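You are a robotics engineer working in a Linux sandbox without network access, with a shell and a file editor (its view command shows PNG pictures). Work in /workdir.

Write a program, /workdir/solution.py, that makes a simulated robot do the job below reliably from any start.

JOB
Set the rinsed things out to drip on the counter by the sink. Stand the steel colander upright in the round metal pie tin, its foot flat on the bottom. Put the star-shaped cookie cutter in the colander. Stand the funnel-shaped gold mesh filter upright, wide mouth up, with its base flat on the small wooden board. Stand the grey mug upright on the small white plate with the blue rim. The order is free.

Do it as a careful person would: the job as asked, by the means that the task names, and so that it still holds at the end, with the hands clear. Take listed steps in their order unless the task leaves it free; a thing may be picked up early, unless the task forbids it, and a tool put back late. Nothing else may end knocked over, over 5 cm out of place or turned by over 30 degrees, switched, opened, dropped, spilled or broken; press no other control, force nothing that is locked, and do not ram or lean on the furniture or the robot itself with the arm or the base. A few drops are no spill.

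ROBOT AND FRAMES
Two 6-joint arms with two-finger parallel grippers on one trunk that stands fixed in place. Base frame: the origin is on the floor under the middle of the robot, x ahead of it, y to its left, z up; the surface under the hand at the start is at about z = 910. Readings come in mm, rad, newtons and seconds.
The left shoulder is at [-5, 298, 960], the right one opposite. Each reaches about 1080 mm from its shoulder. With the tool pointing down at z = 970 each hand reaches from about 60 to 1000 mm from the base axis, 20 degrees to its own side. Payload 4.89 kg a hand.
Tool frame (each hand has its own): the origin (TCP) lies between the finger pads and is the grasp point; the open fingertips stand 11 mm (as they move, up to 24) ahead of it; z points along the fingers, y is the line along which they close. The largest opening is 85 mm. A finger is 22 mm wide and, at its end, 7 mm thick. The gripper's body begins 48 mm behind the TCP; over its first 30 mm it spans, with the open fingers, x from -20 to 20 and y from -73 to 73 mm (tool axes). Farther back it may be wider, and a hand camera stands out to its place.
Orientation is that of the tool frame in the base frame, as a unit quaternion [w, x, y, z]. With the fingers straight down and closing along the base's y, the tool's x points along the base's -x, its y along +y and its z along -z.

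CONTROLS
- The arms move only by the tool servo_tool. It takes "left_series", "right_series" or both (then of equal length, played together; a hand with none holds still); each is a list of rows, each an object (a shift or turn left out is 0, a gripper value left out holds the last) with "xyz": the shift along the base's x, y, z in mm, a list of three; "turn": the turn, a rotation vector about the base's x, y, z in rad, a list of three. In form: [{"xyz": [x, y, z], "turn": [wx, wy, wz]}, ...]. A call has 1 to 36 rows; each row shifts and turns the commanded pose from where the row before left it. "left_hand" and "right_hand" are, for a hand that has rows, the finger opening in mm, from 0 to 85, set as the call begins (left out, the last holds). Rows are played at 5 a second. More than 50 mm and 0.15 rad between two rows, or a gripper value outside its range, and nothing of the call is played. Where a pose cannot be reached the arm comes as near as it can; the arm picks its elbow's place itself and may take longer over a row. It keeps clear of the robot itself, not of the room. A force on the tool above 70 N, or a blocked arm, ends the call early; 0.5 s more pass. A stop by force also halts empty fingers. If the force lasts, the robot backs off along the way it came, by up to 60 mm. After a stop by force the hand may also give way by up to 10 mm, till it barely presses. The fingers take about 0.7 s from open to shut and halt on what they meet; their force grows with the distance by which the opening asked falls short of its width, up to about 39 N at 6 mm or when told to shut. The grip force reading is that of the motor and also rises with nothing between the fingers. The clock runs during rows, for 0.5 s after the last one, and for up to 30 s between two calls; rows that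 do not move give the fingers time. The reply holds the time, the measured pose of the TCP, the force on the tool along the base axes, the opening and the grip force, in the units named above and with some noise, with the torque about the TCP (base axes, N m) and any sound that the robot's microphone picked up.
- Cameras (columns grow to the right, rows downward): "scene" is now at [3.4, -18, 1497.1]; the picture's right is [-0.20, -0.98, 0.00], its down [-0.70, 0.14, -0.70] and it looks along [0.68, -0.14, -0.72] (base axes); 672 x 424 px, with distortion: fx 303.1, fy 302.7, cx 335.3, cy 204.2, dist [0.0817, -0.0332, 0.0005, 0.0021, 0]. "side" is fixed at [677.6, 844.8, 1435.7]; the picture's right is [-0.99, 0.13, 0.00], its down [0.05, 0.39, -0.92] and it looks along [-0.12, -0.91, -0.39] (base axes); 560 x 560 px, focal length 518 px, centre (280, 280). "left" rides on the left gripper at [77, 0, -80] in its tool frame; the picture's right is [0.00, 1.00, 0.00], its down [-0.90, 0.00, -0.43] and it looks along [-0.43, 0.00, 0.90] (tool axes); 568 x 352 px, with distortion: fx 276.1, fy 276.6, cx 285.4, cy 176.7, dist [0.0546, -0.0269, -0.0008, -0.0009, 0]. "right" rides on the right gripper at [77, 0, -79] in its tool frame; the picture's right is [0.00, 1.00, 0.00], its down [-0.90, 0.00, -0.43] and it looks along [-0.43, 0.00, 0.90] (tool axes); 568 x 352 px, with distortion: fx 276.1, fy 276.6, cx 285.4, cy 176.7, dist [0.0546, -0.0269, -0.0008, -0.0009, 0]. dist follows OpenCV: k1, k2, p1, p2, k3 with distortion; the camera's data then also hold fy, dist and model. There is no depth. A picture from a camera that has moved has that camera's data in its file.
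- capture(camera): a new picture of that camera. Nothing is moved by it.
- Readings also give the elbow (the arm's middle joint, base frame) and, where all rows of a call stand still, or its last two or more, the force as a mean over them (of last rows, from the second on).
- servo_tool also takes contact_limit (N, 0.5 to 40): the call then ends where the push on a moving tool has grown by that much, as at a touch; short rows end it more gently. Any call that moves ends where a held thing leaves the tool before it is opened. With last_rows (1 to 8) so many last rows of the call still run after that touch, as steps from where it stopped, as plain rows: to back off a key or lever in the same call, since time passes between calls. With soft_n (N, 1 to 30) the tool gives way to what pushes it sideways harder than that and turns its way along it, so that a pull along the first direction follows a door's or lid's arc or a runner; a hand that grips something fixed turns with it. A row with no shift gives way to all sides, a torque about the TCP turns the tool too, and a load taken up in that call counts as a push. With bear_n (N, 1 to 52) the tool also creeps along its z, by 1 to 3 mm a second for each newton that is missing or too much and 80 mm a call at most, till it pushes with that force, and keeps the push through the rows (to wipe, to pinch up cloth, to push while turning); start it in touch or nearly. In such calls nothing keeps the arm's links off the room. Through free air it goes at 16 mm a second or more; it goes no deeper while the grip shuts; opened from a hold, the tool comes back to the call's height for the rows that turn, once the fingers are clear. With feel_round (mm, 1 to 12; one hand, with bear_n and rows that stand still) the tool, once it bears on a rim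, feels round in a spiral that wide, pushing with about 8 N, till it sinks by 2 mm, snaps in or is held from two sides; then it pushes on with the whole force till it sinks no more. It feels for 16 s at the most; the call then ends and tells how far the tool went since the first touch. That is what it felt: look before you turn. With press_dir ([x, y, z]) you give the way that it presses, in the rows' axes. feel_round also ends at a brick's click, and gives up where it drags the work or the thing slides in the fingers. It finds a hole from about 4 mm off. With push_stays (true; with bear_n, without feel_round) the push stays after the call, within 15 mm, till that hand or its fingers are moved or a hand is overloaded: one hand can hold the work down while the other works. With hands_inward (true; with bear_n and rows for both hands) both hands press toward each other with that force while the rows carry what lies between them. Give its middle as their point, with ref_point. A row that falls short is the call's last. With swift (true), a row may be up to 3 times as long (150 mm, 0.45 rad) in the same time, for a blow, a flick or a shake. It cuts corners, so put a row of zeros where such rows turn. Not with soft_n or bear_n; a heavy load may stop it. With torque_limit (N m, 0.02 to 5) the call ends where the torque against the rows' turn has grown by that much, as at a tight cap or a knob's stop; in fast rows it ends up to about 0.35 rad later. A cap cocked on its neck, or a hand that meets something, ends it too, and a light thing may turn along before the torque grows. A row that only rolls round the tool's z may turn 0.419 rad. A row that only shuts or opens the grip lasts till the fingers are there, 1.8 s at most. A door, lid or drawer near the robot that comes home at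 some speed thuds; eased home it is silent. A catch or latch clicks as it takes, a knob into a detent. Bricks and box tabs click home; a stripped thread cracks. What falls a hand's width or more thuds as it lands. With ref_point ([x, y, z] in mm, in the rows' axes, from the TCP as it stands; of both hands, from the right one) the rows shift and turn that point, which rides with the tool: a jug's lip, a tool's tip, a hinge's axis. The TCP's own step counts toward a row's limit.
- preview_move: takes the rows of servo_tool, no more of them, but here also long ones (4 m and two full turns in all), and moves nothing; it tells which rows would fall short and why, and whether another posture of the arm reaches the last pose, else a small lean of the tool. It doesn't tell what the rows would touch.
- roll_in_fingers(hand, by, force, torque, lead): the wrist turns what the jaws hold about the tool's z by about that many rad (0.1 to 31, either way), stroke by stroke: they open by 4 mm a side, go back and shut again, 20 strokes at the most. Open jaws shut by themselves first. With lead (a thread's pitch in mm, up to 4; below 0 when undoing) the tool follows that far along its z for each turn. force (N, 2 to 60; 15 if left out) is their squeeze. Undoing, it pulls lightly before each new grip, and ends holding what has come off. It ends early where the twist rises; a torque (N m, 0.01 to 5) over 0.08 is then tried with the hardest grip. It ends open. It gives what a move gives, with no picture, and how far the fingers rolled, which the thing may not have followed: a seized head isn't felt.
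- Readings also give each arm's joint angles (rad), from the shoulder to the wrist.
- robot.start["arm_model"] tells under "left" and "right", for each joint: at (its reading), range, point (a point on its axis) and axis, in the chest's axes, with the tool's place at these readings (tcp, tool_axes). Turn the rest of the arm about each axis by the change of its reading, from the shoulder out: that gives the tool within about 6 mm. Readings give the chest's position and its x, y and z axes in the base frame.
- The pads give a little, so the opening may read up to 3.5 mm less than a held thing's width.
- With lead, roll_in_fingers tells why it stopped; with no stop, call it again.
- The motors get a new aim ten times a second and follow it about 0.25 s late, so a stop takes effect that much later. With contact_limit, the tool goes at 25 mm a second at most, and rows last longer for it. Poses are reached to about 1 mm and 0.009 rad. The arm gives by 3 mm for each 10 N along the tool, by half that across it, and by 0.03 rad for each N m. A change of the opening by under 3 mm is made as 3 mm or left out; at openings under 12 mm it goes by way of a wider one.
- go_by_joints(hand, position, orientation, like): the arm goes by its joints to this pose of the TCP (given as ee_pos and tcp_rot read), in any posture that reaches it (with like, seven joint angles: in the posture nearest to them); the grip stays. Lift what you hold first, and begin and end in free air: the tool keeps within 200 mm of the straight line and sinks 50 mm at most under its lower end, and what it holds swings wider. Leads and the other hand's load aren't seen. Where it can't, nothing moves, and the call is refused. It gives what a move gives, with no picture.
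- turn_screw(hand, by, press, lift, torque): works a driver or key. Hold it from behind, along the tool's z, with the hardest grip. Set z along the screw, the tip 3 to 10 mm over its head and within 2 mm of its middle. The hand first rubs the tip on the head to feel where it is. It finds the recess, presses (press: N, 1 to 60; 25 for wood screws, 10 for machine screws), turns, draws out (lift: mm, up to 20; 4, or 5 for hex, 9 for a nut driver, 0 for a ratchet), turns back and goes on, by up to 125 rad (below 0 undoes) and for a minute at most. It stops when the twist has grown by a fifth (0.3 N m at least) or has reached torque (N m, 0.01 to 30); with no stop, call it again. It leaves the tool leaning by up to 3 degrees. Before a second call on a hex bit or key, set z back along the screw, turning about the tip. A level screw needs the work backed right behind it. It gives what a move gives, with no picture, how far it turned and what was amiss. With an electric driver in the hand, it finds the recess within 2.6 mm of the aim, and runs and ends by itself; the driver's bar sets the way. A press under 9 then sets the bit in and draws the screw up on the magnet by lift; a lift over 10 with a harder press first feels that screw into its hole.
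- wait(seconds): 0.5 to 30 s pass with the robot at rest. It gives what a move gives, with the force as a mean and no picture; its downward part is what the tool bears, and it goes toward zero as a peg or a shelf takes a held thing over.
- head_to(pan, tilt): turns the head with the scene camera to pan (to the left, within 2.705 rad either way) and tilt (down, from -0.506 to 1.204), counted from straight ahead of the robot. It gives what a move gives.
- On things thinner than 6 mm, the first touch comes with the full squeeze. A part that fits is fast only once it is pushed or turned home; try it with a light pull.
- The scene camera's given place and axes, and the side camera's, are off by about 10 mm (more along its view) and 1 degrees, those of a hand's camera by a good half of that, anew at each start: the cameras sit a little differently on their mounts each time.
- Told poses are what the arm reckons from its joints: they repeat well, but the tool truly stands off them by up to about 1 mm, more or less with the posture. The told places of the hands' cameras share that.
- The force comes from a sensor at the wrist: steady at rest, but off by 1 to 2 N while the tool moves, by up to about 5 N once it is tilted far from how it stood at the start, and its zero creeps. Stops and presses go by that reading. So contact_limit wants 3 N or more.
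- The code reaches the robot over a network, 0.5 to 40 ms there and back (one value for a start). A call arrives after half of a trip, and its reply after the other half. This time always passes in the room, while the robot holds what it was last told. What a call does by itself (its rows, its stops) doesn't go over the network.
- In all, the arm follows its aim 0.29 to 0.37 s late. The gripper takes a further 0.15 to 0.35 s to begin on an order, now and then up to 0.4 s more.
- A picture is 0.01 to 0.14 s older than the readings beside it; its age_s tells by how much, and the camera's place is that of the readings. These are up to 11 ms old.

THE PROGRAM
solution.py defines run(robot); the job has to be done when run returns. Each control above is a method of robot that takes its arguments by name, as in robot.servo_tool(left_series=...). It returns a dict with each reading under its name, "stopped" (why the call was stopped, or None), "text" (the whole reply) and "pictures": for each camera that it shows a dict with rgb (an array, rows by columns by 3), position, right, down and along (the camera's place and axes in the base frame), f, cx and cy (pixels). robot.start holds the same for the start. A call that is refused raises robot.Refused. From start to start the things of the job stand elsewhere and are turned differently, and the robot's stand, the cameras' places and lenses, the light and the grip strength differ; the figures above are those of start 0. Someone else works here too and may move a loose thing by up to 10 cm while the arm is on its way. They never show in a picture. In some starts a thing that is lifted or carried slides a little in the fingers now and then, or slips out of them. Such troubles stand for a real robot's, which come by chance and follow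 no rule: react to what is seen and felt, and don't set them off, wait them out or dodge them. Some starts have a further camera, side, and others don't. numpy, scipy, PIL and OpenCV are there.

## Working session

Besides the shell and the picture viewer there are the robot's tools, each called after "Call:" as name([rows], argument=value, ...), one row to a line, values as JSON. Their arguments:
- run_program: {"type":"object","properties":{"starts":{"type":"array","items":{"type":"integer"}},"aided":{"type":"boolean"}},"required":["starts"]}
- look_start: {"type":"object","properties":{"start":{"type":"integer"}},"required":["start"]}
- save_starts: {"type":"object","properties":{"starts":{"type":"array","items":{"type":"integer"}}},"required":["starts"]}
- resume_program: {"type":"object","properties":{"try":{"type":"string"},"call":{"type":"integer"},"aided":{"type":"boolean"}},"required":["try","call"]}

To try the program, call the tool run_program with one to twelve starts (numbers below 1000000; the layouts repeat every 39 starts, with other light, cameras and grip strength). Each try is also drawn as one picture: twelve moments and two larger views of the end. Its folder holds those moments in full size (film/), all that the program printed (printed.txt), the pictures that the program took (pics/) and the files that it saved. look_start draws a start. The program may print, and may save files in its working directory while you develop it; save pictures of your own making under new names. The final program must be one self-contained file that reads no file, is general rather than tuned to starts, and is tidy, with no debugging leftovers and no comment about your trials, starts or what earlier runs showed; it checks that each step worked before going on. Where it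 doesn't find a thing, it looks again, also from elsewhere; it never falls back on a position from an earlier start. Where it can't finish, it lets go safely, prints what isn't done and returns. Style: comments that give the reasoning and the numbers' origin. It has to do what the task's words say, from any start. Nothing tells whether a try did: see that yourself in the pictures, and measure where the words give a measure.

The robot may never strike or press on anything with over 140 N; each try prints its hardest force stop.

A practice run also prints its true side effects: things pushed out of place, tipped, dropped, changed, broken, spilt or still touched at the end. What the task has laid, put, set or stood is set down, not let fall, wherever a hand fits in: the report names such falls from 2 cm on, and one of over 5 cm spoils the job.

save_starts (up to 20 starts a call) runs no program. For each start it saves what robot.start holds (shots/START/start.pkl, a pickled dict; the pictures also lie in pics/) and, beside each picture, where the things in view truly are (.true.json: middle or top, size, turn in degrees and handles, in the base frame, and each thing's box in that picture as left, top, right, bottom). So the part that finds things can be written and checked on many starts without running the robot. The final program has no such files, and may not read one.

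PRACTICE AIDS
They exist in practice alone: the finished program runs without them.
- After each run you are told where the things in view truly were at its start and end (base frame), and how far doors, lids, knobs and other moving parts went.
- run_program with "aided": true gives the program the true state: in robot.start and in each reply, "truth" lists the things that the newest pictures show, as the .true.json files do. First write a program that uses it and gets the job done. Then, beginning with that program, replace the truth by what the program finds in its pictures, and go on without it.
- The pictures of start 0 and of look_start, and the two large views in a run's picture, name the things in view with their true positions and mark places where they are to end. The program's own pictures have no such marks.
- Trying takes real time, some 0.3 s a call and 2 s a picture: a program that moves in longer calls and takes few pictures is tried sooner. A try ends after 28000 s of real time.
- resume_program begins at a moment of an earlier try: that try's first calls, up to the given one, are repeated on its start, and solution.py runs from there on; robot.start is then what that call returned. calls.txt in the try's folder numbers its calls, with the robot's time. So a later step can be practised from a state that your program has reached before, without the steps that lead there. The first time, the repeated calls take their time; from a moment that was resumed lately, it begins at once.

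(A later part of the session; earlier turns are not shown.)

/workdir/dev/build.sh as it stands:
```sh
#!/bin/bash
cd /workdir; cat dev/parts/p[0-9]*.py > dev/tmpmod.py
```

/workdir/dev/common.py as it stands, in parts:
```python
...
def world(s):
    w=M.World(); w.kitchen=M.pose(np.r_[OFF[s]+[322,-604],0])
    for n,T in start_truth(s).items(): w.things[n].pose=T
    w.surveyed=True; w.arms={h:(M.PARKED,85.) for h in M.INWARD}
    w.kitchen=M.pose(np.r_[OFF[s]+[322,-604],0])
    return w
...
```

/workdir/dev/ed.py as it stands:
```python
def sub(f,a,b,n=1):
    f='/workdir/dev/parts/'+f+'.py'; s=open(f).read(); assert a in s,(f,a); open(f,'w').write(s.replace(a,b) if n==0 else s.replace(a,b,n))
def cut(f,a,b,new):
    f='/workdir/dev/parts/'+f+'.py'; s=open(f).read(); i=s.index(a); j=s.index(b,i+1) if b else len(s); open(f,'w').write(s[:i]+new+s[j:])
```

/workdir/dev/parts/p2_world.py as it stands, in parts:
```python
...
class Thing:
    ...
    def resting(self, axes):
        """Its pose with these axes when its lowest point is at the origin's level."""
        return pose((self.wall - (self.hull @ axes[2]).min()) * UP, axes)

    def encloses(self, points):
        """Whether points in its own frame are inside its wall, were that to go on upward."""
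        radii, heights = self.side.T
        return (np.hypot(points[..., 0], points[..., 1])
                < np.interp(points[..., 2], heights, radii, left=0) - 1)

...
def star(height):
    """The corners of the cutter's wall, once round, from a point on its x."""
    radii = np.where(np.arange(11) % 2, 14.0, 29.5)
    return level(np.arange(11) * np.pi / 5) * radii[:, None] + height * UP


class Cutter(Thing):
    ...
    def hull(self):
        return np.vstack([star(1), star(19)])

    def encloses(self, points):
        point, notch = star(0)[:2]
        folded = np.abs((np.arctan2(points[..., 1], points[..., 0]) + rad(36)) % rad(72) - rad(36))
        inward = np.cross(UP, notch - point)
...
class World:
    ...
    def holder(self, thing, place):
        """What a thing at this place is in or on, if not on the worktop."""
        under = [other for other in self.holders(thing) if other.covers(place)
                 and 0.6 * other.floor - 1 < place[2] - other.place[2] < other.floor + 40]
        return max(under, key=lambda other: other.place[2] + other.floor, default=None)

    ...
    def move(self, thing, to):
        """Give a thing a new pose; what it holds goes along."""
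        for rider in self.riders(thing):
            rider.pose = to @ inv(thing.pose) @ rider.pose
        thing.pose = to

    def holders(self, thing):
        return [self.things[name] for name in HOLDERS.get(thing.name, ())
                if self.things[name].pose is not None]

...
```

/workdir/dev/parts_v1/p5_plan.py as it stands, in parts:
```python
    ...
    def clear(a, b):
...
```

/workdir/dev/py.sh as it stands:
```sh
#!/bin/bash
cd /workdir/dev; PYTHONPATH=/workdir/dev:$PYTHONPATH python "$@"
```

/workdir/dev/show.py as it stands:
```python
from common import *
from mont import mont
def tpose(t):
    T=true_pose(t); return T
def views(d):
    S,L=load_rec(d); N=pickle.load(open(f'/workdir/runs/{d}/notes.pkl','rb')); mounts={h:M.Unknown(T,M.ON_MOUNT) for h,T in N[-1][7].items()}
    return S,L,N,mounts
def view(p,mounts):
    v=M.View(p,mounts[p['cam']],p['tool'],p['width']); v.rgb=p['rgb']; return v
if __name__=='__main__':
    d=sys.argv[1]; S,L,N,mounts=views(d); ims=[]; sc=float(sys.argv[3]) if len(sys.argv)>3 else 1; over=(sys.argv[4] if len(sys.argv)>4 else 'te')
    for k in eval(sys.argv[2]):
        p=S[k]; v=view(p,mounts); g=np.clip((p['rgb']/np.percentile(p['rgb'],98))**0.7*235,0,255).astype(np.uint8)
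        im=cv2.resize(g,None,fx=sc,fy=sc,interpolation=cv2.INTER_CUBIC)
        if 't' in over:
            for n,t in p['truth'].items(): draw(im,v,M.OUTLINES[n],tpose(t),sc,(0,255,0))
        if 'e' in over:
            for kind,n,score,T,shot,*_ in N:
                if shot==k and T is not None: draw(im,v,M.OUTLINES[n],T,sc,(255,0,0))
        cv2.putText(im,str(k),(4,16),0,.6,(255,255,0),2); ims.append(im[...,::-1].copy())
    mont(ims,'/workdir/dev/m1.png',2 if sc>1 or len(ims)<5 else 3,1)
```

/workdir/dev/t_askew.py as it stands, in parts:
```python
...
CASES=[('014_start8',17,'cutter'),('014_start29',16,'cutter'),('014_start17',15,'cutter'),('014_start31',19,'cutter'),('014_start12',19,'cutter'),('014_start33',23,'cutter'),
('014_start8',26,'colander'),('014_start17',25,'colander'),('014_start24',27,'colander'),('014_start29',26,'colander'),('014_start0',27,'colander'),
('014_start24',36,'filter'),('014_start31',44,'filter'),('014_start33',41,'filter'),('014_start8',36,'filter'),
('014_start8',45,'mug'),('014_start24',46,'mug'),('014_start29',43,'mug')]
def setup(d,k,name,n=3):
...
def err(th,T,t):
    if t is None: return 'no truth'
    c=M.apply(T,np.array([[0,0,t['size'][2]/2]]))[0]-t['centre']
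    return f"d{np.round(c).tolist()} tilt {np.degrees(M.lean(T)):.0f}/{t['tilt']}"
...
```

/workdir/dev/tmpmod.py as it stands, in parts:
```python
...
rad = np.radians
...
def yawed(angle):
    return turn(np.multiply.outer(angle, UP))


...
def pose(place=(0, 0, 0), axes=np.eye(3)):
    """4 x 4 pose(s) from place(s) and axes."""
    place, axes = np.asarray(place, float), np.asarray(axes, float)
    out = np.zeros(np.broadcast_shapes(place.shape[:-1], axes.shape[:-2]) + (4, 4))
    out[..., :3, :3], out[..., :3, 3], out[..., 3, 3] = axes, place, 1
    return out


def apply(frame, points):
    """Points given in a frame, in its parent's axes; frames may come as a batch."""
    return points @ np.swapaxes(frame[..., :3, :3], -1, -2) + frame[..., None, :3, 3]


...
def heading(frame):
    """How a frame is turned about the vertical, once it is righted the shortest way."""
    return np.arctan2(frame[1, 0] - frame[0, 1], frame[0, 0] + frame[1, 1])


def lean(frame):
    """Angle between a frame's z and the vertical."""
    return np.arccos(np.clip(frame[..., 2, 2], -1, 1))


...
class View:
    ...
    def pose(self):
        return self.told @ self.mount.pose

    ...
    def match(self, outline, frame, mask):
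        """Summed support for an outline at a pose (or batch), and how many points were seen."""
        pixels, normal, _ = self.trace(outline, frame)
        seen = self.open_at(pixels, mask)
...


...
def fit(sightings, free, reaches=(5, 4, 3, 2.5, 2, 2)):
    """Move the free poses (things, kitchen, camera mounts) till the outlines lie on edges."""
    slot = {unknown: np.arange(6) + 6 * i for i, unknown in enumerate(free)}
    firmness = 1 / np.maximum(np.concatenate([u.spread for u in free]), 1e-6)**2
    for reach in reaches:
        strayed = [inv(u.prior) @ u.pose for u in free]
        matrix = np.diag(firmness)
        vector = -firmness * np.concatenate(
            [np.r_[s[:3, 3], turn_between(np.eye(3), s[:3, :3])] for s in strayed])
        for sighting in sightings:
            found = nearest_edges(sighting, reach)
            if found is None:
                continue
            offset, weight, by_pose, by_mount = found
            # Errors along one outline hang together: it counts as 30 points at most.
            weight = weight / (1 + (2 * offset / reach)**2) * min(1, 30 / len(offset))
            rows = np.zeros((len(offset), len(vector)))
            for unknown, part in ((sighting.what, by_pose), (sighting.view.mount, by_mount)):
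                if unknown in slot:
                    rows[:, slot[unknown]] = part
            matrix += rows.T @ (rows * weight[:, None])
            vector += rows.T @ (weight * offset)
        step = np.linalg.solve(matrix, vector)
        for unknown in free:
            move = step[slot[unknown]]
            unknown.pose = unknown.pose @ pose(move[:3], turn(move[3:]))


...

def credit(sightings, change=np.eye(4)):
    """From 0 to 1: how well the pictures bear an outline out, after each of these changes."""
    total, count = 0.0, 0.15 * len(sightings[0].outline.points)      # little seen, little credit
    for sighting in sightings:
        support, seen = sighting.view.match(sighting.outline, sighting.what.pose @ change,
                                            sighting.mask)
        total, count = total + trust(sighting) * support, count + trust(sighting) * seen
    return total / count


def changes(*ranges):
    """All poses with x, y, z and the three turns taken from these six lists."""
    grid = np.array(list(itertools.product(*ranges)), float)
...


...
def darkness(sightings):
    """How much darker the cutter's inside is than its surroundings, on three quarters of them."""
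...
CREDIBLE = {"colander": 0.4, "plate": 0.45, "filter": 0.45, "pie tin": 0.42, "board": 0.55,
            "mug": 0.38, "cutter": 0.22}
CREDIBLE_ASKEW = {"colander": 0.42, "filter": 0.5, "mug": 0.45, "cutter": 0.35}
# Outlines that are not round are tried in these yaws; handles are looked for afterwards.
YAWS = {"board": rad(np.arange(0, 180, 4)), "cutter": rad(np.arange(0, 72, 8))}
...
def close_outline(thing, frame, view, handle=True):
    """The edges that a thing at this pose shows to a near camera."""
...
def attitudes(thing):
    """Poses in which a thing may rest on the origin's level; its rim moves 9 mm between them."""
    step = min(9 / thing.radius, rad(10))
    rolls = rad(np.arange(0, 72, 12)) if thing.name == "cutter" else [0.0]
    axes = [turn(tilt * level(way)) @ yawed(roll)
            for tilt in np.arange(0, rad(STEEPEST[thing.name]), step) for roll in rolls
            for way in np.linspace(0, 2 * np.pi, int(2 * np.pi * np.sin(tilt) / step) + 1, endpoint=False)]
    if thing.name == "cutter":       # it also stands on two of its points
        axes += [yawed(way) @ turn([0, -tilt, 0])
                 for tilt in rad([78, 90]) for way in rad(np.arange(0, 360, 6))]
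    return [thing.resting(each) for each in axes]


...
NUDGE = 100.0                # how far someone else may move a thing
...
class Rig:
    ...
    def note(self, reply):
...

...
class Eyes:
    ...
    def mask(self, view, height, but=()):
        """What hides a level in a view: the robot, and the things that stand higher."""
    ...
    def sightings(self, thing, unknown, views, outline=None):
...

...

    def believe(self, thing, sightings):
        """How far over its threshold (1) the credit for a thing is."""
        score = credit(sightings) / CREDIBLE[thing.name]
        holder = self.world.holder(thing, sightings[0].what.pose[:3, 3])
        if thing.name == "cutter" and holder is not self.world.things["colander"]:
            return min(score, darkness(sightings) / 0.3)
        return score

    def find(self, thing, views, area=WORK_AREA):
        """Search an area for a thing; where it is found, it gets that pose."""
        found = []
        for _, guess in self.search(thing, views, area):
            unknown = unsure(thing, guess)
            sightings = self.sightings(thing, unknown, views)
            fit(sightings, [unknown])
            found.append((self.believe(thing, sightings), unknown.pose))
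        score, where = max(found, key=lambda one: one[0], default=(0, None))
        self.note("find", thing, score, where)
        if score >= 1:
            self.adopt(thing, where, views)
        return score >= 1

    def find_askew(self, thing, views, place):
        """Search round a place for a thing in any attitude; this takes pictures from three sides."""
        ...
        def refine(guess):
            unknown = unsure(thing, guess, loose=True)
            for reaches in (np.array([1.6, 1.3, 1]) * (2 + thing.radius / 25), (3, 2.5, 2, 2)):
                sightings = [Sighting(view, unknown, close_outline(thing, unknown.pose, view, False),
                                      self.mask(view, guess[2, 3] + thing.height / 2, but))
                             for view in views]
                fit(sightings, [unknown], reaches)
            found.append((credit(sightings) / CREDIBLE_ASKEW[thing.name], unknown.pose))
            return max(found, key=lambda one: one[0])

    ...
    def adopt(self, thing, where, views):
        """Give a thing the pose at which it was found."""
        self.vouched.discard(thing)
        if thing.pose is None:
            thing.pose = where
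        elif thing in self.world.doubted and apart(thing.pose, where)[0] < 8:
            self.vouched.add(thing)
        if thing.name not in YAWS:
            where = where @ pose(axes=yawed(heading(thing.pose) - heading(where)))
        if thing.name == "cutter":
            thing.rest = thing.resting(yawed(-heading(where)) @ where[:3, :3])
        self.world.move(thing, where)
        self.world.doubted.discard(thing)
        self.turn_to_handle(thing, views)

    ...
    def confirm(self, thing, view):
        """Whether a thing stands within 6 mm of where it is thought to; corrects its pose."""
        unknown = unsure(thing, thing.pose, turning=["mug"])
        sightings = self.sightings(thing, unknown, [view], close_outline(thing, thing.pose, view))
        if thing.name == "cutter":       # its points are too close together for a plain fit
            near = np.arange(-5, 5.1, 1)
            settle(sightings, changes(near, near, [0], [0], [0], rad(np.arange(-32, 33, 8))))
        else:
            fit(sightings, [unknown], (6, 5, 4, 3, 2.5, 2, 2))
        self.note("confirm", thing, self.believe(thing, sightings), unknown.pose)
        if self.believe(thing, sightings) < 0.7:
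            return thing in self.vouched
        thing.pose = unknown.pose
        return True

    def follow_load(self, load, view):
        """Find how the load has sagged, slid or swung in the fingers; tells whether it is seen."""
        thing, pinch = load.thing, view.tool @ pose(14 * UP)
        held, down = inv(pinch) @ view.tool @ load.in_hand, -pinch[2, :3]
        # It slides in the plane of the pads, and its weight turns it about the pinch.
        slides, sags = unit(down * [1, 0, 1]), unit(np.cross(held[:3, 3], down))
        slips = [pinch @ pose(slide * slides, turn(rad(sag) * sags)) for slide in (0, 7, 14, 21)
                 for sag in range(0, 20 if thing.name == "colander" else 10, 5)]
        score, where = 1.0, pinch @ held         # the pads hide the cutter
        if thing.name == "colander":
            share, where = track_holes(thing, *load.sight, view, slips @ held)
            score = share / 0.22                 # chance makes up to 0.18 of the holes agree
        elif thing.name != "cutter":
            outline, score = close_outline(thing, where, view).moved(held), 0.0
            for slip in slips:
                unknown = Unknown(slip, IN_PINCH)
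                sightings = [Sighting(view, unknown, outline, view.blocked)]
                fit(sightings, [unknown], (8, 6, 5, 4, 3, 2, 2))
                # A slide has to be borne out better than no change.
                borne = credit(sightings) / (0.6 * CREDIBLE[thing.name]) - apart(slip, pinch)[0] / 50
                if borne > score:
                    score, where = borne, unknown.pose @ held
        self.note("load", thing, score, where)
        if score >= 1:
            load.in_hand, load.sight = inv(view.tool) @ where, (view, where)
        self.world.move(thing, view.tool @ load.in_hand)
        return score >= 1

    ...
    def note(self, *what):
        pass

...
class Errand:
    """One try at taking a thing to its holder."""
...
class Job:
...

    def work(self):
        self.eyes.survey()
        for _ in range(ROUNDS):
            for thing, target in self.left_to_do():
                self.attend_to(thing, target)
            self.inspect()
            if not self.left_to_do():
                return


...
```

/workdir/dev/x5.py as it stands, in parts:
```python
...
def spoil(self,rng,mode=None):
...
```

```bash
cd /workdir/dev && cat > /tmp/e.py <<'E'
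from ed import *
cut('p4_find','CREDIBLE_ASKEW = ','# Outlines that are not round','''CREDIBLE_CLOSE = {"colander": 0.25, "plate": 0.32, "filter": 0.38, "pie tin": 0.3, "board": 0.38,
                  "mug": 0.32, "cutter": 0.23}
CREDIBLE_ASKEW = {"colander": 0.42, "filter": 0.5, "mug": 0.45, "cutter": 0.35}
''')
cut('p7_eyes','    def believe(','    def find(','''    def believe(self, thing, sightings, credible):
        """How far over its threshold (1) the credit for a thing is."""
        score, where = credit(sightings) / credible[thing.name], sightings[0].what.pose
        if (thing.name == "cutter" and lean(where) < rad(20)
                and self.world.holder(thing, where[:3, 3]) is not self.world.things["colander"]):
            return min(score, darkness(sightings) / 0.3)
        return score

''')
sub('p7_eyes','self.believe(thing, sightings), unknown.pose))','self.believe(thing, sightings, CREDIBLE), unknown.pose))')
sub('p7_eyes','''        if thing.name == "cutter":
            thing.rest = thing.resting(yawed(-heading(where)) @ where[:3, :3])
        self.world.move(thing, where)
''','''        self.world.move(thing, where)
        thing.come_to_rest()
''')
cut('p7_eyes','        self.note("confirm"','    def follow_load','''        score = self.believe(thing, sightings, CREDIBLE_CLOSE)
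        if thing.name == "board":        # moved along its length, it would still show its long edges
            slid = changes([0], np.arange(-NUDGE, NUDGE + 1, 4), [0], [0], [0], [0])
            score *= credit(sightings, slid).max() < 1.1 * credit(sightings)
        self.note("confirm", thing, score, unknown.pose)
        if score < 1:
            return thing in self.vouched
        thing.pose = unknown.pose
        thing.come_to_rest()
        return True

''')
sub('p2_world','''    def encloses(self, points):
        """Whether points in its own frame are inside''','''    def come_to_rest(self):
        """Take note that it stands by itself as it was just seen."""

    def encloses(self, points):
        """Whether points in its own frame are inside''')
sub('p2_world','''        return np.vstack([star(1), star(19)])
''','''        return np.vstack([star(1), star(19)])

    def come_to_rest(self):
        self.rest = self.resting(yawed(-heading(self.pose)) @ self.pose[:3, :3])
''')
E
./py.sh /tmp/e.py; bash build.sh; cat > t_ask2.py <<'E'
from t_askew import *
mode=sys.argv[2]
for i in eval(sys.argv[1]):
    d,k,name=CASES[i]; w,e,V,t=setup(d,k,name); th=w.things[name]; t0=time.time(); res=[]
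    e.note=lambda kind,thing,s,T: res.append((kind,s,T))
    place=th.place+th.height/2*M.UP
    if mode=='true':
        ok=e.find_askew(th,V,place); r=[x for x in res if x[0]=='askew'][0]
        print(i,d,name,ok,f'{time.time()-t0:.0f}s {r[1]:.2f}',err(th,th.pose,t),[(k,round(float(s),2)) for k,s,_ in res[1:]],flush=True)
    else:
        e.find_askew(th,V,place); out=[]
        for other in M.GOALS:
            o=w.things[other]
            if o is th or np.linalg.norm((o.place-place)[:2])<165+o.radius: continue
            P=o.pose; res.clear(); ok=e.find_askew(o,V,place); o.pose=P
            out.append(f"{other} {res[0][1]:.2f} {ok}")
        print(i,d,name,out,flush=True)
E
(./py.sh t_ask2.py "range(0,18,2)" true > o1.txt 2>&1 & ./py.sh t_ask2.py "range(1,18,2)" true > o2.txt 2>&1; wait); cat o1.txt o2.txt | sort -n
```

```text
0 014_start8 cutter True 12s 1.69 d[-1.0, -1.0, 4.0] tilt 89/90 []
1 014_start29 cutter True 12s 1.26 d[0.0, -0.0, -4.0] tilt 90/90 []
2 014_start17 cutter True 12s 1.37 d[3.0, -4.0, -0.0] tilt 0/180 [('find', 2.68)]
3 014_start31 cutter True 12s 1.23 no truth [('find', 1.54)]
4 014_start12 cutter True 13s 1.41 no truth [('find', 2.8)]
5 014_start33 cutter True 12s 1.43 d[-3.0, 1.0, 0.0] tilt 0/0 [('find', 1.83)]
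6 014_start8 colander True 16s 1.68 d[1.0, -0.0, 0.0] tilt 16/16 [('handle', 0.45)]
7 014_start17 colander True 15s 1.71 d[2.0, -0.0, -0.0] tilt 16/16 [('handle', 0.75)]
8 014_start24 colander True 15s 1.26 d[-2.0, -0.0, -2.0] tilt 18/18 [('handle', 0.39)]
9 014_start29 colander True 16s 1.68 d[0.0, -1.0, -0.0] tilt 21/21 [('handle', 0.59)]
10 014_start0 colander True 15s 1.75 d[-2.0, -0.0, 0.0] tilt 0/0 [('find', 0.38), ('handle', 0.84)]
11 014_start24 filter True 9s 1.35 d[2.0, 3.0, -5.0] tilt 65/65 []
12 014_start31 filter True 9s 1.35 d[-2.0, 1.0, -0.0] tilt 64/65 []
13 014_start33 filter True 9s 1.30 d[0.0, 2.0, -2.0] tilt 65/65 []
14 014_start8 filter True 9s 1.63 d[1.0, -0.0, -1.0] tilt 0/0 [('find', 1.8)]
15 014_start8 mug True 9s 1.38 d[-7.0, 17.0, 8.0] tilt 19/19 [('handle', 0.32)]
16 014_start24 mug True 7s 1.47 d[-4.0, -18.0, 6.0] tilt 19/18 [('handle', 0.05)]
17 014_start29 mug True 9s 1.41 d[4.0, -18.0, -4.0] tilt 4/3 [('handle', 0.96)]
```

```bash
cd /workdir/dev && (./py.sh t_ask2.py "range(0,18,2)" false > o1.txt 2>&1 & ./py.sh t_ask2.py "range(1,18,2)" false > o2.txt 2>&1; wait); cat o1.txt o2.txt | sort -n
```

```text
0 014_start8 cutter ['colander 0.54 False', 'mug 0.74 False']
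1 014_start29 cutter ['colander 0.86 False', 'filter 0.40 False', 'mug 1.08 True']
2 014_start17 cutter ['colander 0.40 False', 'filter 0.31 False', 'mug 0.61 False']
3 014_start31 cutter ['filter 0.31 False', 'mug 0.92 False']
4 014_start12 cutter ['colander 0.52 False', 'filter 0.76 False', 'mug 1.01 True']
5 014_start33 cutter ['filter 0.50 False', 'mug 0.86 False']
6 014_start8 colander ['filter 0.60 False', 'mug 0.66 False']
7 014_start17 colander ['filter 0.43 False', 'mug 1.03 True']
8 014_start24 colander ['filter 0.35 False', 'mug 0.57 False']
9 014_start29 colander ['cutter 0.63 False', 'filter 0.53 False', 'mug 0.80 False']
10 014_start0 colander ['filter 0.57 False', 'mug 1.08 True']
11 014_start24 filter ['cutter 0.83 False', 'mug 1.09 True']
12 014_start31 filter ['cutter 1.49 True', 'mug 0.83 False']
13 014_start33 filter ['cutter 1.36 True', 'colander 0.88 False', 'mug 1.23 True']
14 014_start8 filter ['cutter 0.61 False', 'colander 0.60 False', 'mug 0.60 False']
15 014_start8 mug ['cutter 0.95 False', 'colander 0.85 False', 'filter 0.73 False']
16 014_start24 mug ['cutter 1.03 True', 'colander 0.57 False', 'filter 0.67 False']
17 014_start29 mug ['cutter 1.12 True', 'colander 0.40 False', 'filter 0.97 False']
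```

```bash
cd /workdir/dev && python - <<'E'
s=open('t_ask2.py').read()
s=s.replace("mode=sys.argv[2]","""mode=sys.argv[2]
def per(e,th,V,T):
    but=[th,*e.world.holders(th)]; out=[]
    for v in V:
        o=M.close_outline(th,T,v,False); s,n=v.match(o,T,e.mask(v,T[2,3]+th.height/2,but)); out.append(f"{s/max(n,1):.2f}x{n/len(o.points):.1f}")
    return ' '.join(out)+f' lean {np.degrees(M.lean(T)):.0f} low {M.apply(T,th.hull)[:,2].min()-910:.0f}'""")
s=s.replace("""[(k,round(float(s),2)) for k,s,_ in res[1:]],flush""","per(e,th,V,r[2]),flush")
s=s.replace("""out.append(f"{other} {res[0][1]:.2f} {ok}")""","""res[0][1]>.85 and print(i,other,f"{res[0][1]:.2f}",per(e,o,V,res[0][2]))""").replace("        print(i,d,name,out,flush=True)\n","")
open('t_ask2.py','w').write(s)
E
(./py.sh t_ask2.py "range(0,18)" true > o1.txt 2>&1 & ./py.sh t_ask2.py "[1,4,7,10,11,12,13,16,17]" false > o2.txt 2>&1; wait); cat o1.txt o2.txt
```

```text
0 014_start8 cutter True 13s 1.69 d[-1.0, -1.0, 4.0] tilt 89/90 0.59x1.0 0.70x1.0 0.60x1.0 lean 89 low 2
1 014_start29 cutter True 13s 1.26 d[0.0, -0.0, -4.0] tilt 90/90 0.43x1.0 0.49x1.0 0.45x1.0 lean 90 low -0
2 014_start17 cutter True 13s 1.37 d[3.0, -4.0, -0.0] tilt 0/180 0.32x1.0 0.62x1.0 0.56x1.0 lean 1 low 0
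3 014_start31 cutter True 14s 1.23 no truth 0.40x1.0 0.52x1.0 0.43x1.0 lean 1 low 23
4 014_start12 cutter True 15s 1.41 no truth 0.50x1.0 0.57x1.0 0.48x1.0 lean 1 low 2
5 014_start33 cutter True 13s 1.43 d[-3.0, 1.0, 0.0] tilt 0/0 0.47x1.0 0.59x1.0 0.51x1.0 lean 1 low 23
6 014_start8 colander True 15s 1.67 d[1.0, -0.0, 0.0] tilt 16/16 0.79x1.0 0.67x0.6 0.77x0.8 lean 16 low 2
7 014_start17 colander True 14s 1.68 d[1.0, -0.0, -0.0] tilt 15/16 0.78x0.9 0.78x0.6 0.68x1.0 lean 15 low 6
8 014_start24 colander True 13s 1.25 d[-2.0, -0.0, -2.0] tilt 18/18 0.24x0.8 0.76x0.6 0.78x0.7 lean 18 low 1
9 014_start29 colander True 13s 1.68 d[0.0, -1.0, 0.0] tilt 21/21 0.85x0.9 0.72x0.7 0.68x1.0 lean 21 low 2
10 014_start0 colander True 14s 1.76 d[-2.0, -0.0, 0.0] tilt 0/0 0.78x0.9 0.74x0.7 0.83x0.9 lean 0 low 35
11 014_start24 filter True 8s 1.37 d[2.0, 3.0, -5.0] tilt 65/65 0.78x1.0 0.72x1.0 0.65x1.0 lean 65 low -5
12 014_start31 filter True 8s 1.33 d[-1.0, 2.0, -1.0] tilt 63/65 0.66x1.0 0.75x1.0 0.72x1.0 lean 63 low -1
13 014_start33 filter True 8s 1.30 d[-0.0, 2.0, -2.0] tilt 65/65 0.72x1.0 0.81x1.0 0.56x1.0 lean 65 low -3
14 014_start8 filter True 9s 1.62 d[1.0, -0.0, -1.0] tilt 0/0 0.86x1.0 0.80x1.0 0.90x1.0 lean 0 low 13
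15 014_start8 mug True 9s 1.38 d[-7.0, 17.0, 8.0] tilt 18/19 0.72x1.0 0.68x1.0 0.59x1.0 lean 18 low 4
16 014_start24 mug True 9s 1.47 d[-4.0, -18.0, 6.0] tilt 19/18 0.72x1.0 0.63x1.0 0.74x1.0 lean 19 low 4
17 014_start29 mug True 8s 1.41 d[4.0, -18.0, -4.0] tilt 4/3 0.64x1.0 0.74x1.0 0.61x1.0 lean 4 low 6
1 colander 0.86 0.55x0.4 0.02x0.0 0.35x0.3 lean 28 low 50
1 mug 1.08 0.57x0.6 0.55x0.3 0.48x0.7 lean 81 low 7
4 mug 0.91 0.00x0.0 0.57x0.8 0.14x0.2 lean 105 low -2
7 mug 1.15 0.17x0.0 0.55x0.1 0.80x0.3 lean 53 low 49
10 mug 1.09 0.69x0.3 0.39x0.4 0.92x0.2 lean 54 low 41
11 cutter 1.14 0.09x0.2 0.86x0.1 0.52x0.1 lean 50 low 34
11 mug 0.99 0.23x1.0 0.82x0.3 0.64x0.5 lean 86 low -5
12 cutter 1.67 0.34x0.2 0.94x0.4 0.41x0.2 lean 59 low -10
12 mug 0.85 0.41x1.0 0.33x0.7 0.66x0.4 lean 99 low 17
13 cutter 1.36 0.11x0.1 0.69x0.5 0.59x0.4 lean 75 low -7
13 colander 0.88 0.13x0.3 0.62x0.5 0.29x0.7 lean 26 low 5
13 mug 1.23 0.52x1.0 0.70x0.3 0.61x0.9 lean 83 low -7
16 cutter 1.17 0.50x1.0 0.39x1.0 0.44x1.0 lean 64 low -6
17 cutter 1.12 0.25x0.3 0.77x0.3 0.33x0.1 lean 94 low 6
17 filter 0.97 0.87x0.5 0.45x0.6 0.34x0.3 lean 50 low -6
```

```bash
cd /workdir/dev && cat > /tmp/e.py <<'E'
from ed import *
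cut('p4_find','def credit(','    for sighting in sightings:','''def credit(sightings, change=np.eye(4), doubt=0.15):
    """From 0 to 1: how well the pictures bear an outline out, after each of these changes.

    So that a glimpse gets little credit, a share of the outline (doubt) is added as unsupported.
    """
    total, count = 0.0, doubt * len(sightings[0].outline.points)
''')
sub('p4_find','{"colander": 0.42, "filter": 0.5, "mug": 0.45, "cutter": 0.35}','{"colander": 0.3, "filter": 0.42, "mug": 0.42, "cutter": 0.3}')
sub('p7_eyes','credit(sightings) / CREDIBLE_ASKEW[thing.name]','credit(sightings, doubt=1) / CREDIBLE_ASKEW[thing.name]')
E
./py.sh /tmp/e.py; python - <<'E'
s=open('/workdir/dev/x5.py').read()
s=s[:s.index('def work(self):')]+'''_set=Errand.set_on_target; spoilt=set(); _rng=[]
def set2(e):
    if e.thing.name in spoilt or e.thing.name not in SPOIL: return _set(e)
    spoilt.add(e.thing.name); spoil(e,_rng[0])
Errand.set_on_target=set2
_work=Job.work
def work(self):
    spoilt.clear(); _rng[:]=[np.random.default_rng(int(abs(np.sum(self.rig.reply['left_ee_pos']))*10))]
    _work(self)
Job.work=work
SPOIL=('cutter','colander','filter','mug')
'''
open('/workdir/dev/x5.py','w').write(s)
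E
cat > mk5.sh <<'E'
#!/bin/bash
cd /workdir; bash dev/build.sh; cat dev/tmpmod.py dev/rec.py dev/x4.py dev/x5.py > solution.py; python -c "import solution"
E
bash mk5.sh; (./py.sh t_plan.py "range(0,39,2)" > o1.txt 2>&1 & ./py.sh t_plan.py "range(1,39,2)" > o2.txt 2>&1; wait); cat o1.txt o2.txt | grep -c . ; cat o1.txt o2.txt | grep -E "FAIL|NONE|noway|NOPARK|Error|line" | cut -c1-200
```

```text
38
```

Call:
run_program(starts=[8,17,24,29], aided=true)

```text
start 8: the program ran to its end; ended at 585 s after 274 calls; force stops 0; side effects: none; picture: runs/015_start8/film.png
truly, at the start (base frame, mm): mesh filter cone middle [762.0, -161.0, 945.0], turned -2.0 degrees; small board middle [743.0, -375.0, 916.0], turned -60.0 degrees; colander middle [465.0, 43.0, 972.0], turned -96.0 degrees; pie tin middle [424.0, -275.0, 927.0], turned 86.0 degrees; star cookie cutter middle [679.0, -546.0, 920.0], turned -85.0 degrees; grey mug middle [827.0, 207.0, 969.0], turned -95.0 degrees; side plate middle [787.0, 21.0, 918.0], turned 163.0 degrees
truly, at the end (base frame, mm): mesh filter cone middle [743.0, -373.0, 957.0], turned -6.0 degrees; small board middle [743.0, -375.0, 916.0], turned -60.0 degrees; colander middle [420.0, -277.0, 976.0], turned -22.0 degrees; pie tin middle [424.0, -275.0, 927.0], turned 86.0 degrees; star cookie cutter middle [416.0, -249.0, 946.0], turned -82.0 degrees; grey mug middle [791.0, 4.0, 965.0], turned -72.0 degrees; side plate middle [786.0, 20.0, 918.0], turned 163.0 degrees; dishwasher dial middle [322.0, -385.0, 762.0], turned to -0.0 degrees (shut 0.0, open 210.0)
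truly, parts that move: dishwasher dial turns from 0 (shut) to 210 (open) degrees: -0 at the start, -0 to -0 on the way, -0 at the end; faucet spout turns from 0 (shut) to 95 (open) degrees: 0 at the start, 0 to 0 on the way, 0 at the end; cold tap turns from 0 (shut) to 80 (open) degrees: 0 at the start, 0 to 0 on the way, 0 at the end; hot tap turns from 0 (shut) to 80 (open) degrees: 0 at the start, 0 to 0 on the way, 0 at the end; sink light switch turns from -18 (shut) to 18 (open) degrees: -18 at the start, -18 to -18 on the way, -18 at the end; disposal switch turns from -18 (shut) to 18 (open) degrees: -18 at the start, -18 to -18 on the way, -18 at the end; dishwasher start button slides from 0 (shut) to 2 (open) mm: -0 at the start, -0 to -0 on the way, -0 at the end; microwave door turns from 0 (shut) to 100 (open) degrees: 0 at the start, 0 to 0 on the way, 0 at the end
harness: cutter ref colander d 330 e -9 tilt 55 z 1038
dropped; looking again
harness: colander ref pie tin d 147 e 5 tilt 0 z 973
dropped; looking again
harness: filter ref board d 0 e -2 tilt 0 z 942
dropped; looking again
harness: mug ref plate d 150 e -5 tilt 0 z 949
dropped; looking again
the left arm would come too near the furniture; looking again
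the left arm would come too near the furniture; looking again

start 17: the program ran to its end; ended at 437 s after 219 calls; force stops 0; side effects: none; picture: runs/015_start17/film.png
truly, at the start (base frame, mm): mesh filter cone middle [890.0, -407.0, 945.0], turned 76.0 degrees; small board middle [877.0, -729.0, 916.0], turned -36.0 degrees; colander middle [551.0, -279.0, 972.0], turned 120.0 degrees; pie tin middle [516.0, -602.0, 927.0], turned -174.0 degrees; star cookie cutter middle [697.0, -690.0, 920.0], turned -19.0 degrees; grey mug middle [944.0, 19.0, 969.0], turned 110.0 degrees; side plate middle [885.0, -201.0, 918.0], turned -94.0 degrees
truly, at the end (base frame, mm): mesh filter cone middle [879.0, -731.0, 957.0], turned 54.0 degrees; small board middle [877.0, -729.0, 916.0], turned -37.0 degrees; colander middle [516.0, -603.0, 976.0], turned 133.0 degrees; pie tin middle [516.0, -602.0, 927.0], turned -173.0 degrees; star cookie cutter middle [516.0, -599.0, 946.0], turned 68.0 degrees; grey mug middle [879.0, -185.0, 965.0], turned 102.0 degrees; side plate middle [885.0, -201.0, 918.0], turned -94.0 degrees; dishwasher start button middle [431.0, -200.0, 775.0], slid to -0.0 (shut 0.0, open 2.0); dishwasher dial middle [422.0, -585.0, 762.0], turned to -0.0 degrees (shut 0.0, open 210.0)
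truly, parts that move: dishwasher start button slides from 0 (shut) to 2 (open) mm: -0 at the start, -0 to -0 on the way, -0 at the end; dishwasher dial turns from 0 (shut) to 210 (open) degrees: -0 at the start, -0 to -0 on the way, -0 at the end; faucet spout turns from 0 (shut) to 95 (open) degrees: 0 at the start, 0 to 0 on the way, 0 at the end; cold tap turns from 0 (shut) to 80 (open) degrees: 0 at the start, 0 to 0 on the way, 0 at the end; hot tap turns from 0 (shut) to 80 (open) degrees: 0 at the start, 0 to 0 on the way, 0 at the end; sink light switch turns from -18 (shut) to 18 (open) degrees: -18 at the start, -18 to -18 on the way, -18 at the end; disposal switch turns from -18 (shut) to 18 (open) degrees: -18 at the start, -18 to -18 on the way, -18 at the end; microwave door turns from 0 (shut) to 100 (open) degrees: 0 at the start, 0 to 0 on the way, 0 at the end
harness: cutter ref colander d 330 e -7 tilt 55 z 991
dropped; looking again
harness: colander ref pie tin d 89 e 3 tilt 0 z 973
dropped; looking again
harness: filter ref board d 170 e 9 tilt 0 z 944
dropped; looking again
harness: mug ref plate d 33 e 8 tilt 0 z 949
dropped; looking again

start 24: the program ran to its end; ended at 493 s after 259 calls; force stops 0; side effects: none; picture: runs/015_start24/film.png
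truly, at the start (base frame, mm): mesh filter cone middle [721.0, -136.0, 945.0], turned 89.0 degrees; small board middle [761.0, -353.0, 916.0], turned 112.0 degrees; colander middle [477.0, -16.0, 972.0], turned -89.0 degrees; pie tin middle [418.0, -463.0, 927.0], turned -72.0 degrees; star cookie cutter middle [613.0, -541.0, 920.0], turned 60.0 degrees; grey mug middle [836.0, 289.0, 969.0], turned 81.0 degrees; side plate middle [731.0, 29.0, 918.0], turned -6.0 degrees; glass cabinet right door middle [624.0, -421.0, 1677.0], turned to 0.0 degrees (shut 0.0, open 105.0)
truly, at the end (base frame, mm): mesh filter cone middle [759.0, -350.0, 957.0], turned 23.0 degrees; small board middle [761.0, -353.0, 916.0], turned 112.0 degrees; colander middle [416.0, -470.0, 976.0], turned -82.0 degrees; pie tin middle [418.0, -469.0, 927.0], turned -69.0 degrees; star cookie cutter middle [439.0, -445.0, 946.0], turned 81.0 degrees; grey mug middle [727.0, 42.0, 965.0], turned 97.0 degrees; side plate middle [730.0, 24.0, 918.0], turned -4.0 degrees; dishwasher dial middle [322.0, -385.0, 762.0], turned to -0.0 degrees (shut 0.0, open 210.0)
truly, parts that move: glass cabinet right door turns from 0 (shut) to 105 (open) degrees: 0 at the start, 0 to 0 on the way, 0 at the end; dishwasher dial turns from 0 (shut) to 210 (open) degrees: -0 at the start, -0 to -0 on the way, -0 at the end; faucet spout turns from 0 (shut) to 95 (open) degrees: 0 at the start, 0 to 0 on the way, 0 at the end; cold tap turns from 0 (shut) to 80 (open) degrees: 0 at the start, 0 to 0 on the way, 0 at the end; hot tap turns from 0 (shut) to 80 (open) degrees: 0 at the start, 0 to 0 on the way, 0 at the end; sink light switch turns from -18 (shut) to 18 (open) degrees: -18 at the start,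 -18 to -18 on the way, -18 at the end; disposal switch turns from -18 (shut) to 18 (open) degrees: -18 at the start, -18 to -18 on the way, -18 at the end; dishwasher start button slides from 0 (shut) to 2 (open) mm: -0 at the start, -0 to -0 on the way, -0 at the end
harness: cutter ref colander d 330 e 4 tilt 55 z 939
dropped; looking again
harness: colander ref pie tin d 109 e -1 tilt 0 z 973
dropped; looking again
harness: filter ref board d 170 e 6 tilt 38 z 944
dropped; looking again
the left arm was stopped on its way: stopped in row 9 (left hand): the arm was blocked (arm near the robot's body); the commanded pose is now the measured one; looking again
harness: mug ref plate d 95 e 10 tilt 0 z 978
dropped; looking again

start 29: the program ran to its end; ended at 375 s after 192 calls; force stops 0; side effects: none; picture: runs/015_start29/film.png
truly, at the start (base frame, mm): mesh filter cone middle [828.0, -273.0, 945.0], turned 19.0 degrees; small board middle [833.0, -614.0, 916.0], turned 43.0 degrees; colander middle [594.0, -79.0, 972.0], turned -86.0 degrees; pie tin middle [564.0, -448.0, 927.0], turned 99.0 degrees; star cookie cutter middle [574.0, -634.0, 920.0], turned -8.0 degrees; grey mug middle [944.0, 122.0, 969.0], turned 110.0 degrees; side plate middle [839.0, -68.0, 918.0], turned 9.0 degrees
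truly, at the end (base frame, mm): mesh filter cone middle [833.0, -616.0, 957.0], turned 19.0 degrees; small board middle [833.0, -614.0, 916.0], turned 43.0 degrees; colander middle [564.0, -453.0, 976.0], turned -80.0 degrees; pie tin middle [564.0, -451.0, 927.0], turned 99.0 degrees; star cookie cutter middle [604.0, -576.0, 932.0], turned 24.0 degrees; grey mug middle [835.0, -50.0, 965.0], turned 102.0 degrees; side plate middle [839.0, -69.0, 918.0], turned 8.0 degrees; dishwasher dial middle [422.0, -485.0, 762.0], turned to -0.0 degrees (shut 0.0, open 210.0); dishwasher start button middle [431.0, -100.0, 775.0], slid to -0.0 (shut 0.0, open 2.0)
truly, parts that move: dishwasher dial turns from 0 (shut) to 210 (open) degrees: -0 at the start, -0 to -0 on the way, -0 at the end; dishwasher start button slides from 0 (shut) to 2 (open) mm: -0 at the start, -0 to -0 on the way, -0 at the end; faucet spout turns from 0 (shut) to 95 (open) degrees: 0 at the start, 0 to 0 on the way, 0 at the end; cold tap turns from 0 (shut) to 80 (open) degrees: 0 at the start, 0 to 0 on the way, 0 at the end; hot tap turns from 0 (shut) to 80 (open) degrees: 0 at the start, 0 to 0 on the way, 0 at the end; sink light switch turns from -18 (shut) to 18 (open) degrees: -18 at the start, -18 to -18 on the way, -18 at the end; disposal switch turns from -18 (shut) to 18 (open) degrees: -18 at the start, -18 to -18 on the way, -18 at the end; microwave door turns from 0 (shut) to 100 (open) degrees: 0 at the start, 0 to 0 on the way, 0 at the end
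harness: cutter ref pie tin d 106 e 8 tilt 0 z 989
dropped; looking again
no hand has room to take the cutter to the colander; it has to wait
harness: colander ref pie tin d 133 e 7 tilt 0 z 973
dropped; looking again
harness: filter ref board d 0 e -5 tilt 0 z 963
dropped; looking again
harness: mug ref plate d 57 e 4 tilt 0 z 947
dropped; looking again
no hand has room to take the cutter to the colander; it has to wait
not done: the cutter is not known to be on the colander
```

```bash
cd /workdir/dev && grep -n -E "mug" ../runs/015_start8/trace.txt | sed -E 's/, / /g' | cut -c1-170 | tail -42; grep -n -B8 -A3 "blocked" ../runs/015_start24/trace.txt | sed -E 's/, / /g' | cut -c1-190; grep cutter ../runs/015_start29/trace.txt | sed -E 's/, / /g' | cut -c1-170
```

```text
16:#17 p7 find mug 1.56 at [829.3 227.6 921.0] yaw 0 lean 0.0 err [21.0 20.6 -0.5] true yaw -95 tilt 0
17:#17 p7 handle mug 0.56 at [829.3 227.6 921.0] yaw -96 lean 0.0 err [0.3 2.0 -0.5] true yaw -95 tilt 0
20:#17 p7 handle mug 0.51 at [829.3 227.4 921.1] yaw -96 lean 0.0 err [0.4 1.8 -0.4] true yaw -95 tilt 0
174:#166 p63 confirm mug 1.44 at [829.2 225.4 921.5] yaw -96 lean 0.0 err [0.3 -0.2 -0.0] true yaw -95 tilt 0
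176:#168 p64 confirm mug 1.53 at [829.1 225.4 921.6] yaw -96 lean 0.0 err [0.2 -0.2 0.1] true yaw -95 tilt 0
178:#170 p65 load mug 2.09 at [831.0 225.4 921.3] yaw -95 lean 1.1 err [0.4 0.1 -0.1] true yaw -95 tilt 0
180:#172 p66 load mug 2.14 at [832.0 224.6 942.9] yaw -96 lean 0.7 err [-0.4 -0.6 0.5] true yaw -95 tilt 1
182:#174 p67 load mug 2.13 at [830.9 224.4 949.0] yaw -96 lean 0.5 err [0.4 -0.2 0.6] true yaw -95 tilt 2
184:#176 p68 load mug 2.13 at [821.1 167.2 949.2] yaw -105 lean 1.6 err [0.1 -0.5 0.3] true yaw -103 tilt 1
194:#189 p71 askew mug 1.10 at [826.3 159.2 922.5] yaw -12 lean 18.6 err [9.7 12.3 6.2] true yaw -61 tilt 19
195:#189 p71 handle mug 0.31 at [826.3 159.2 922.5] yaw -63 lean 18.6 err [-0.1 0.3 2.2] true yaw -61 tilt 19
196:#189 p71 handle mug 0.31 at [826.3 159.2 922.5] yaw -63 lean 18.6 err [-0.1 0.3 2.2] true yaw -61 tilt 19
199:#192 p72 confirm mug 1.82 at [827.4 157.4 920.2] yaw -70 lean 18.8 err [-1.0 -2.5 -0.5] true yaw -61 tilt 19
202:#195 p73 confirm mug 1.62 at [827.2 157.6 920.7] yaw -78 lean 19.4 err [-3.3 -3.4 -0.5] true yaw -61 tilt 19
208:#203 p76 askew mug 1.20 at [825.8 159.0 922.8] yaw 4 lean 18.7 err [9.7 17.0 8.1] true yaw -61 tilt 19
209:#203 p76 handle mug 0.01 at [825.8 159.0 922.8] yaw 162 lean 18.7 err [-26.8 21.0 9.7] true yaw -61 tilt 19
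210:#203 p76 handle mug 0.01 at [825.8 159.0 922.8] yaw 162 lean 18.7 err [-26.8 21.0 9.7] true yaw -61 tilt 19
212:#205 p77 handle mug 0.21 at [825.8 159.0 922.8] yaw -64 lean 18.7 err [-0.6 -0.1 2.4] true yaw -61 tilt 19
214:#207 p78 confirm mug 1.88 at [827.5 157.1 920.5] yaw -69 lean 18.8 err [-0.7 -2.7 -0.2] true yaw -61 tilt 19
217:#210 p79 confirm mug 1.68 at [827.1 157.8 920.7] yaw -77 lean 19.3 err [-3.3 -3.1 -0.6] true yaw -61 tilt 19
220:#213 p80 load mug 2.85 at [827.2 158.0 920.7] yaw -74 lean 18.6 err [-3.9 -1.2 -0.0] true yaw -63 tilt 19
222:#215 p81 load mug 2.67 at [827.0 157.3 952.7] yaw -74 lean 19.2 err [-2.9 -2.3 -0.4] true yaw -63 tilt 19
223:#216 p82 load mug 2.68 at [826.6 157.3 952.3] yaw -72 lean 18.6 err [-2.5 -1.7 -0.4] true yaw -63 tilt 19
224:#217 p83 load mug 2.68 at [826.9 157.2 952.3] yaw -72 lean 18.7 err [-2.3 -1.9 -0.4] true yaw -63 tilt 19
247:#240 p90 askew mug 1.17 at [820.8 151.5 920.4] yaw 6 lean 15.4 err [8.4 17.9 6.7] true yaw -55 tilt 16
248:#240 p90 handle mug 0.37 at [820.8 151.5 920.4] yaw -58 lean 15.4 err [-0.2 0.6 2.0] true yaw -55 tilt 16
249:#240 p90 handle mug 0.37 at [820.8 151.5 920.4] yaw -58 lean 15.4 err [-0.2 0.6 2.0] true yaw -55 tilt 16
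252:#243 p91 confirm mug 1.81 at [821.8 149.9 918.8] yaw -64 lean 15.9 err [-0.9 -2.2 -0.1] true yaw -55 tilt 16
254:#245 p92 confirm mug 1.80 at [821.5 150.0 918.8] yaw -69 lean 16.2 err [-2.4 -3.0 -0.5] true yaw -55 tilt 16
256:#247 p93 load mug 2.55 at [821.4 149.4 918.6] yaw -66 lean 15.3 err [-2.6 -1.6 -0.0] true yaw -56 tilt 17
258:#249 p94 load mug 2.50 at [822.4 148.5 948.4] yaw -66 lean 15.5 err [-2.3 -1.6 -0.1] true yaw -56 tilt 16
260:#251 p95 load mug 2.55 at [820.7 149.6 949.7] yaw -66 lean 0.9 err [-3.2 -1.9 1.0] true yaw -57 tilt 2
262:#253 p96 load mug 2.54 at [720.3 120.7 949.0] yaw -72 lean 0.2 err [-2.2 -2.1 1.5] true yaw -63 tilt 1
264:#255 p97 load mug 2.42 at [787.8 20.4 948.4] yaw -82 lean 0.5 err [-2.8 -1.9 1.0] true yaw -72 tilt 1
269:#259 p98 load mug 2.63 at [785.6 20.5 918.8] yaw -78 lean 0.6 err [-2.4 -1.2 0.1] true yaw -72 tilt 2
270:#259 p98 touch mug -0.05 at [785.6 20.5 918.8] yaw -78 lean 0.6 err [-2.4 -1.2 0.1] true yaw -72 tilt 2
274:#262 p99 confirm mug 1.99 at [783.9 22.0 918.8] yaw -77 lean 0.0 err [-2.8 -0.2 1.3] true yaw -72 tilt 0
288:#273 p103 confirm mug 1.75 at [784.4 21.1 918.6] yaw -73 lean 0.0 err [-1.1 -0.8 1.1] true yaw -72 tilt 0
149-#143 t279.0 r n1 {'right_hand': 30.0} -> [682.2 -242.4 993.6] F[1.8 0.2 -1.6] w30.0  
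150-#145 t281.8 r n1 {'right_hand': 30.0} -> [682.3 -242.4 993.6] F[1.2 0.8 -1.2] w30.0  
151-#146 t284.8 r n9 {'contact_limit': 8.0} -> [656.0 -263.7 1031.3] F[1.4 -0.2 -1.7] w30.0  
152-#147 t287.0 r n7 {'right_hand': 85.0} -> [638.2 -202.2 1126.9] F[1.3 0.7 -1.7] w85.2  
153-#149 t289.9 r n10 {'right_hand': 85.0} -> [655.8 -121.9 1039.8] F[1.6 0.7 -0.1] w85.2  
154-#151 t291.8 r n5 {'right_hand': 85.0} -> [631.4 -101.7 1101.9] F[1.5 1.4 -0.1] w85.2  
155-#152 p55 askew filter 1.26 at [746.9 -199.8 927.7] yaw -3 lean 62.9 err [0.9 -1.0 -0.6] true yaw 6 tilt 65
156-#153 t308.7 r n25 {'right_hand': 85.0} -> [305.0 -344.6 1119.1] F[-0.1 0.0 -0.2] w85.2  
157:#154 t314.6 l n13 {'left_hand': 30.0} -> [159.1 333.7 1066.9] F[-1.6 -0.9 -0.8] w29.5 stopped in row 9 (left hand): the arm was blocked (arm near the robot's body); the commanded pose is
158-#155 t320.1 l n18 {'left_hand': 30.0} -> [409.6 300.5 1006.2] F[0.2 -0.9 1.4] w29.5  
159-#156 t324.2 l n17 {'left_hand': 30.0} -> [639.6 -191.2 1043.6] F[1.8 1.4 0.9] w29.5  
160-#157 t326.2 l n7 {'left_hand': 30.0} -> [652.8 -268.7 990.6] F[2.7 2.3 -0.1] w29.5  
#17 p7 find cutter 2.13 at [570.6 -634.7 909.8] yaw 64 lean 0.0 err [-3.4 -0.7 -0.2] true yaw -8 tilt 0
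#19 p8 confirm cutter 2.02 at [570.9 -634.4 909.7] yaw 65 lean 0.0 err [-3.1 -0.4 -0.3] true yaw -8 tilt 0
#21 p9 confirm cutter 2.56 at [571.3 -634.5 909.7] yaw 64 lean 0.0 err [-2.7 -0.5 -0.3] true yaw -8 tilt 0
#23 p10 load cutter 1.00 at [571.3 -634.6 909.9] yaw 64 lean 0.0 err [-2.7 0.4 -0.1] true yaw -8 tilt 0
#25 p11 load cutter 1.00 at [571.3 -634.7 938.7] yaw 64 lean 0.0 err [-2.7 0.3 -0.3] true yaw -8 tilt 0
#27 p12 load cutter 1.00 at [574.5 -553.6 989.3] yaw 64 lean 0.4 err [-2.4 0.4 -0.7] true yaw -8 tilt 0
#37 p15 askew cutter 1.34 at [598.1 -567.6 934.4] yaw 114 lean 89.8 err [-1.8 -0.7 2.4] true yaw 24 tilt 90
```

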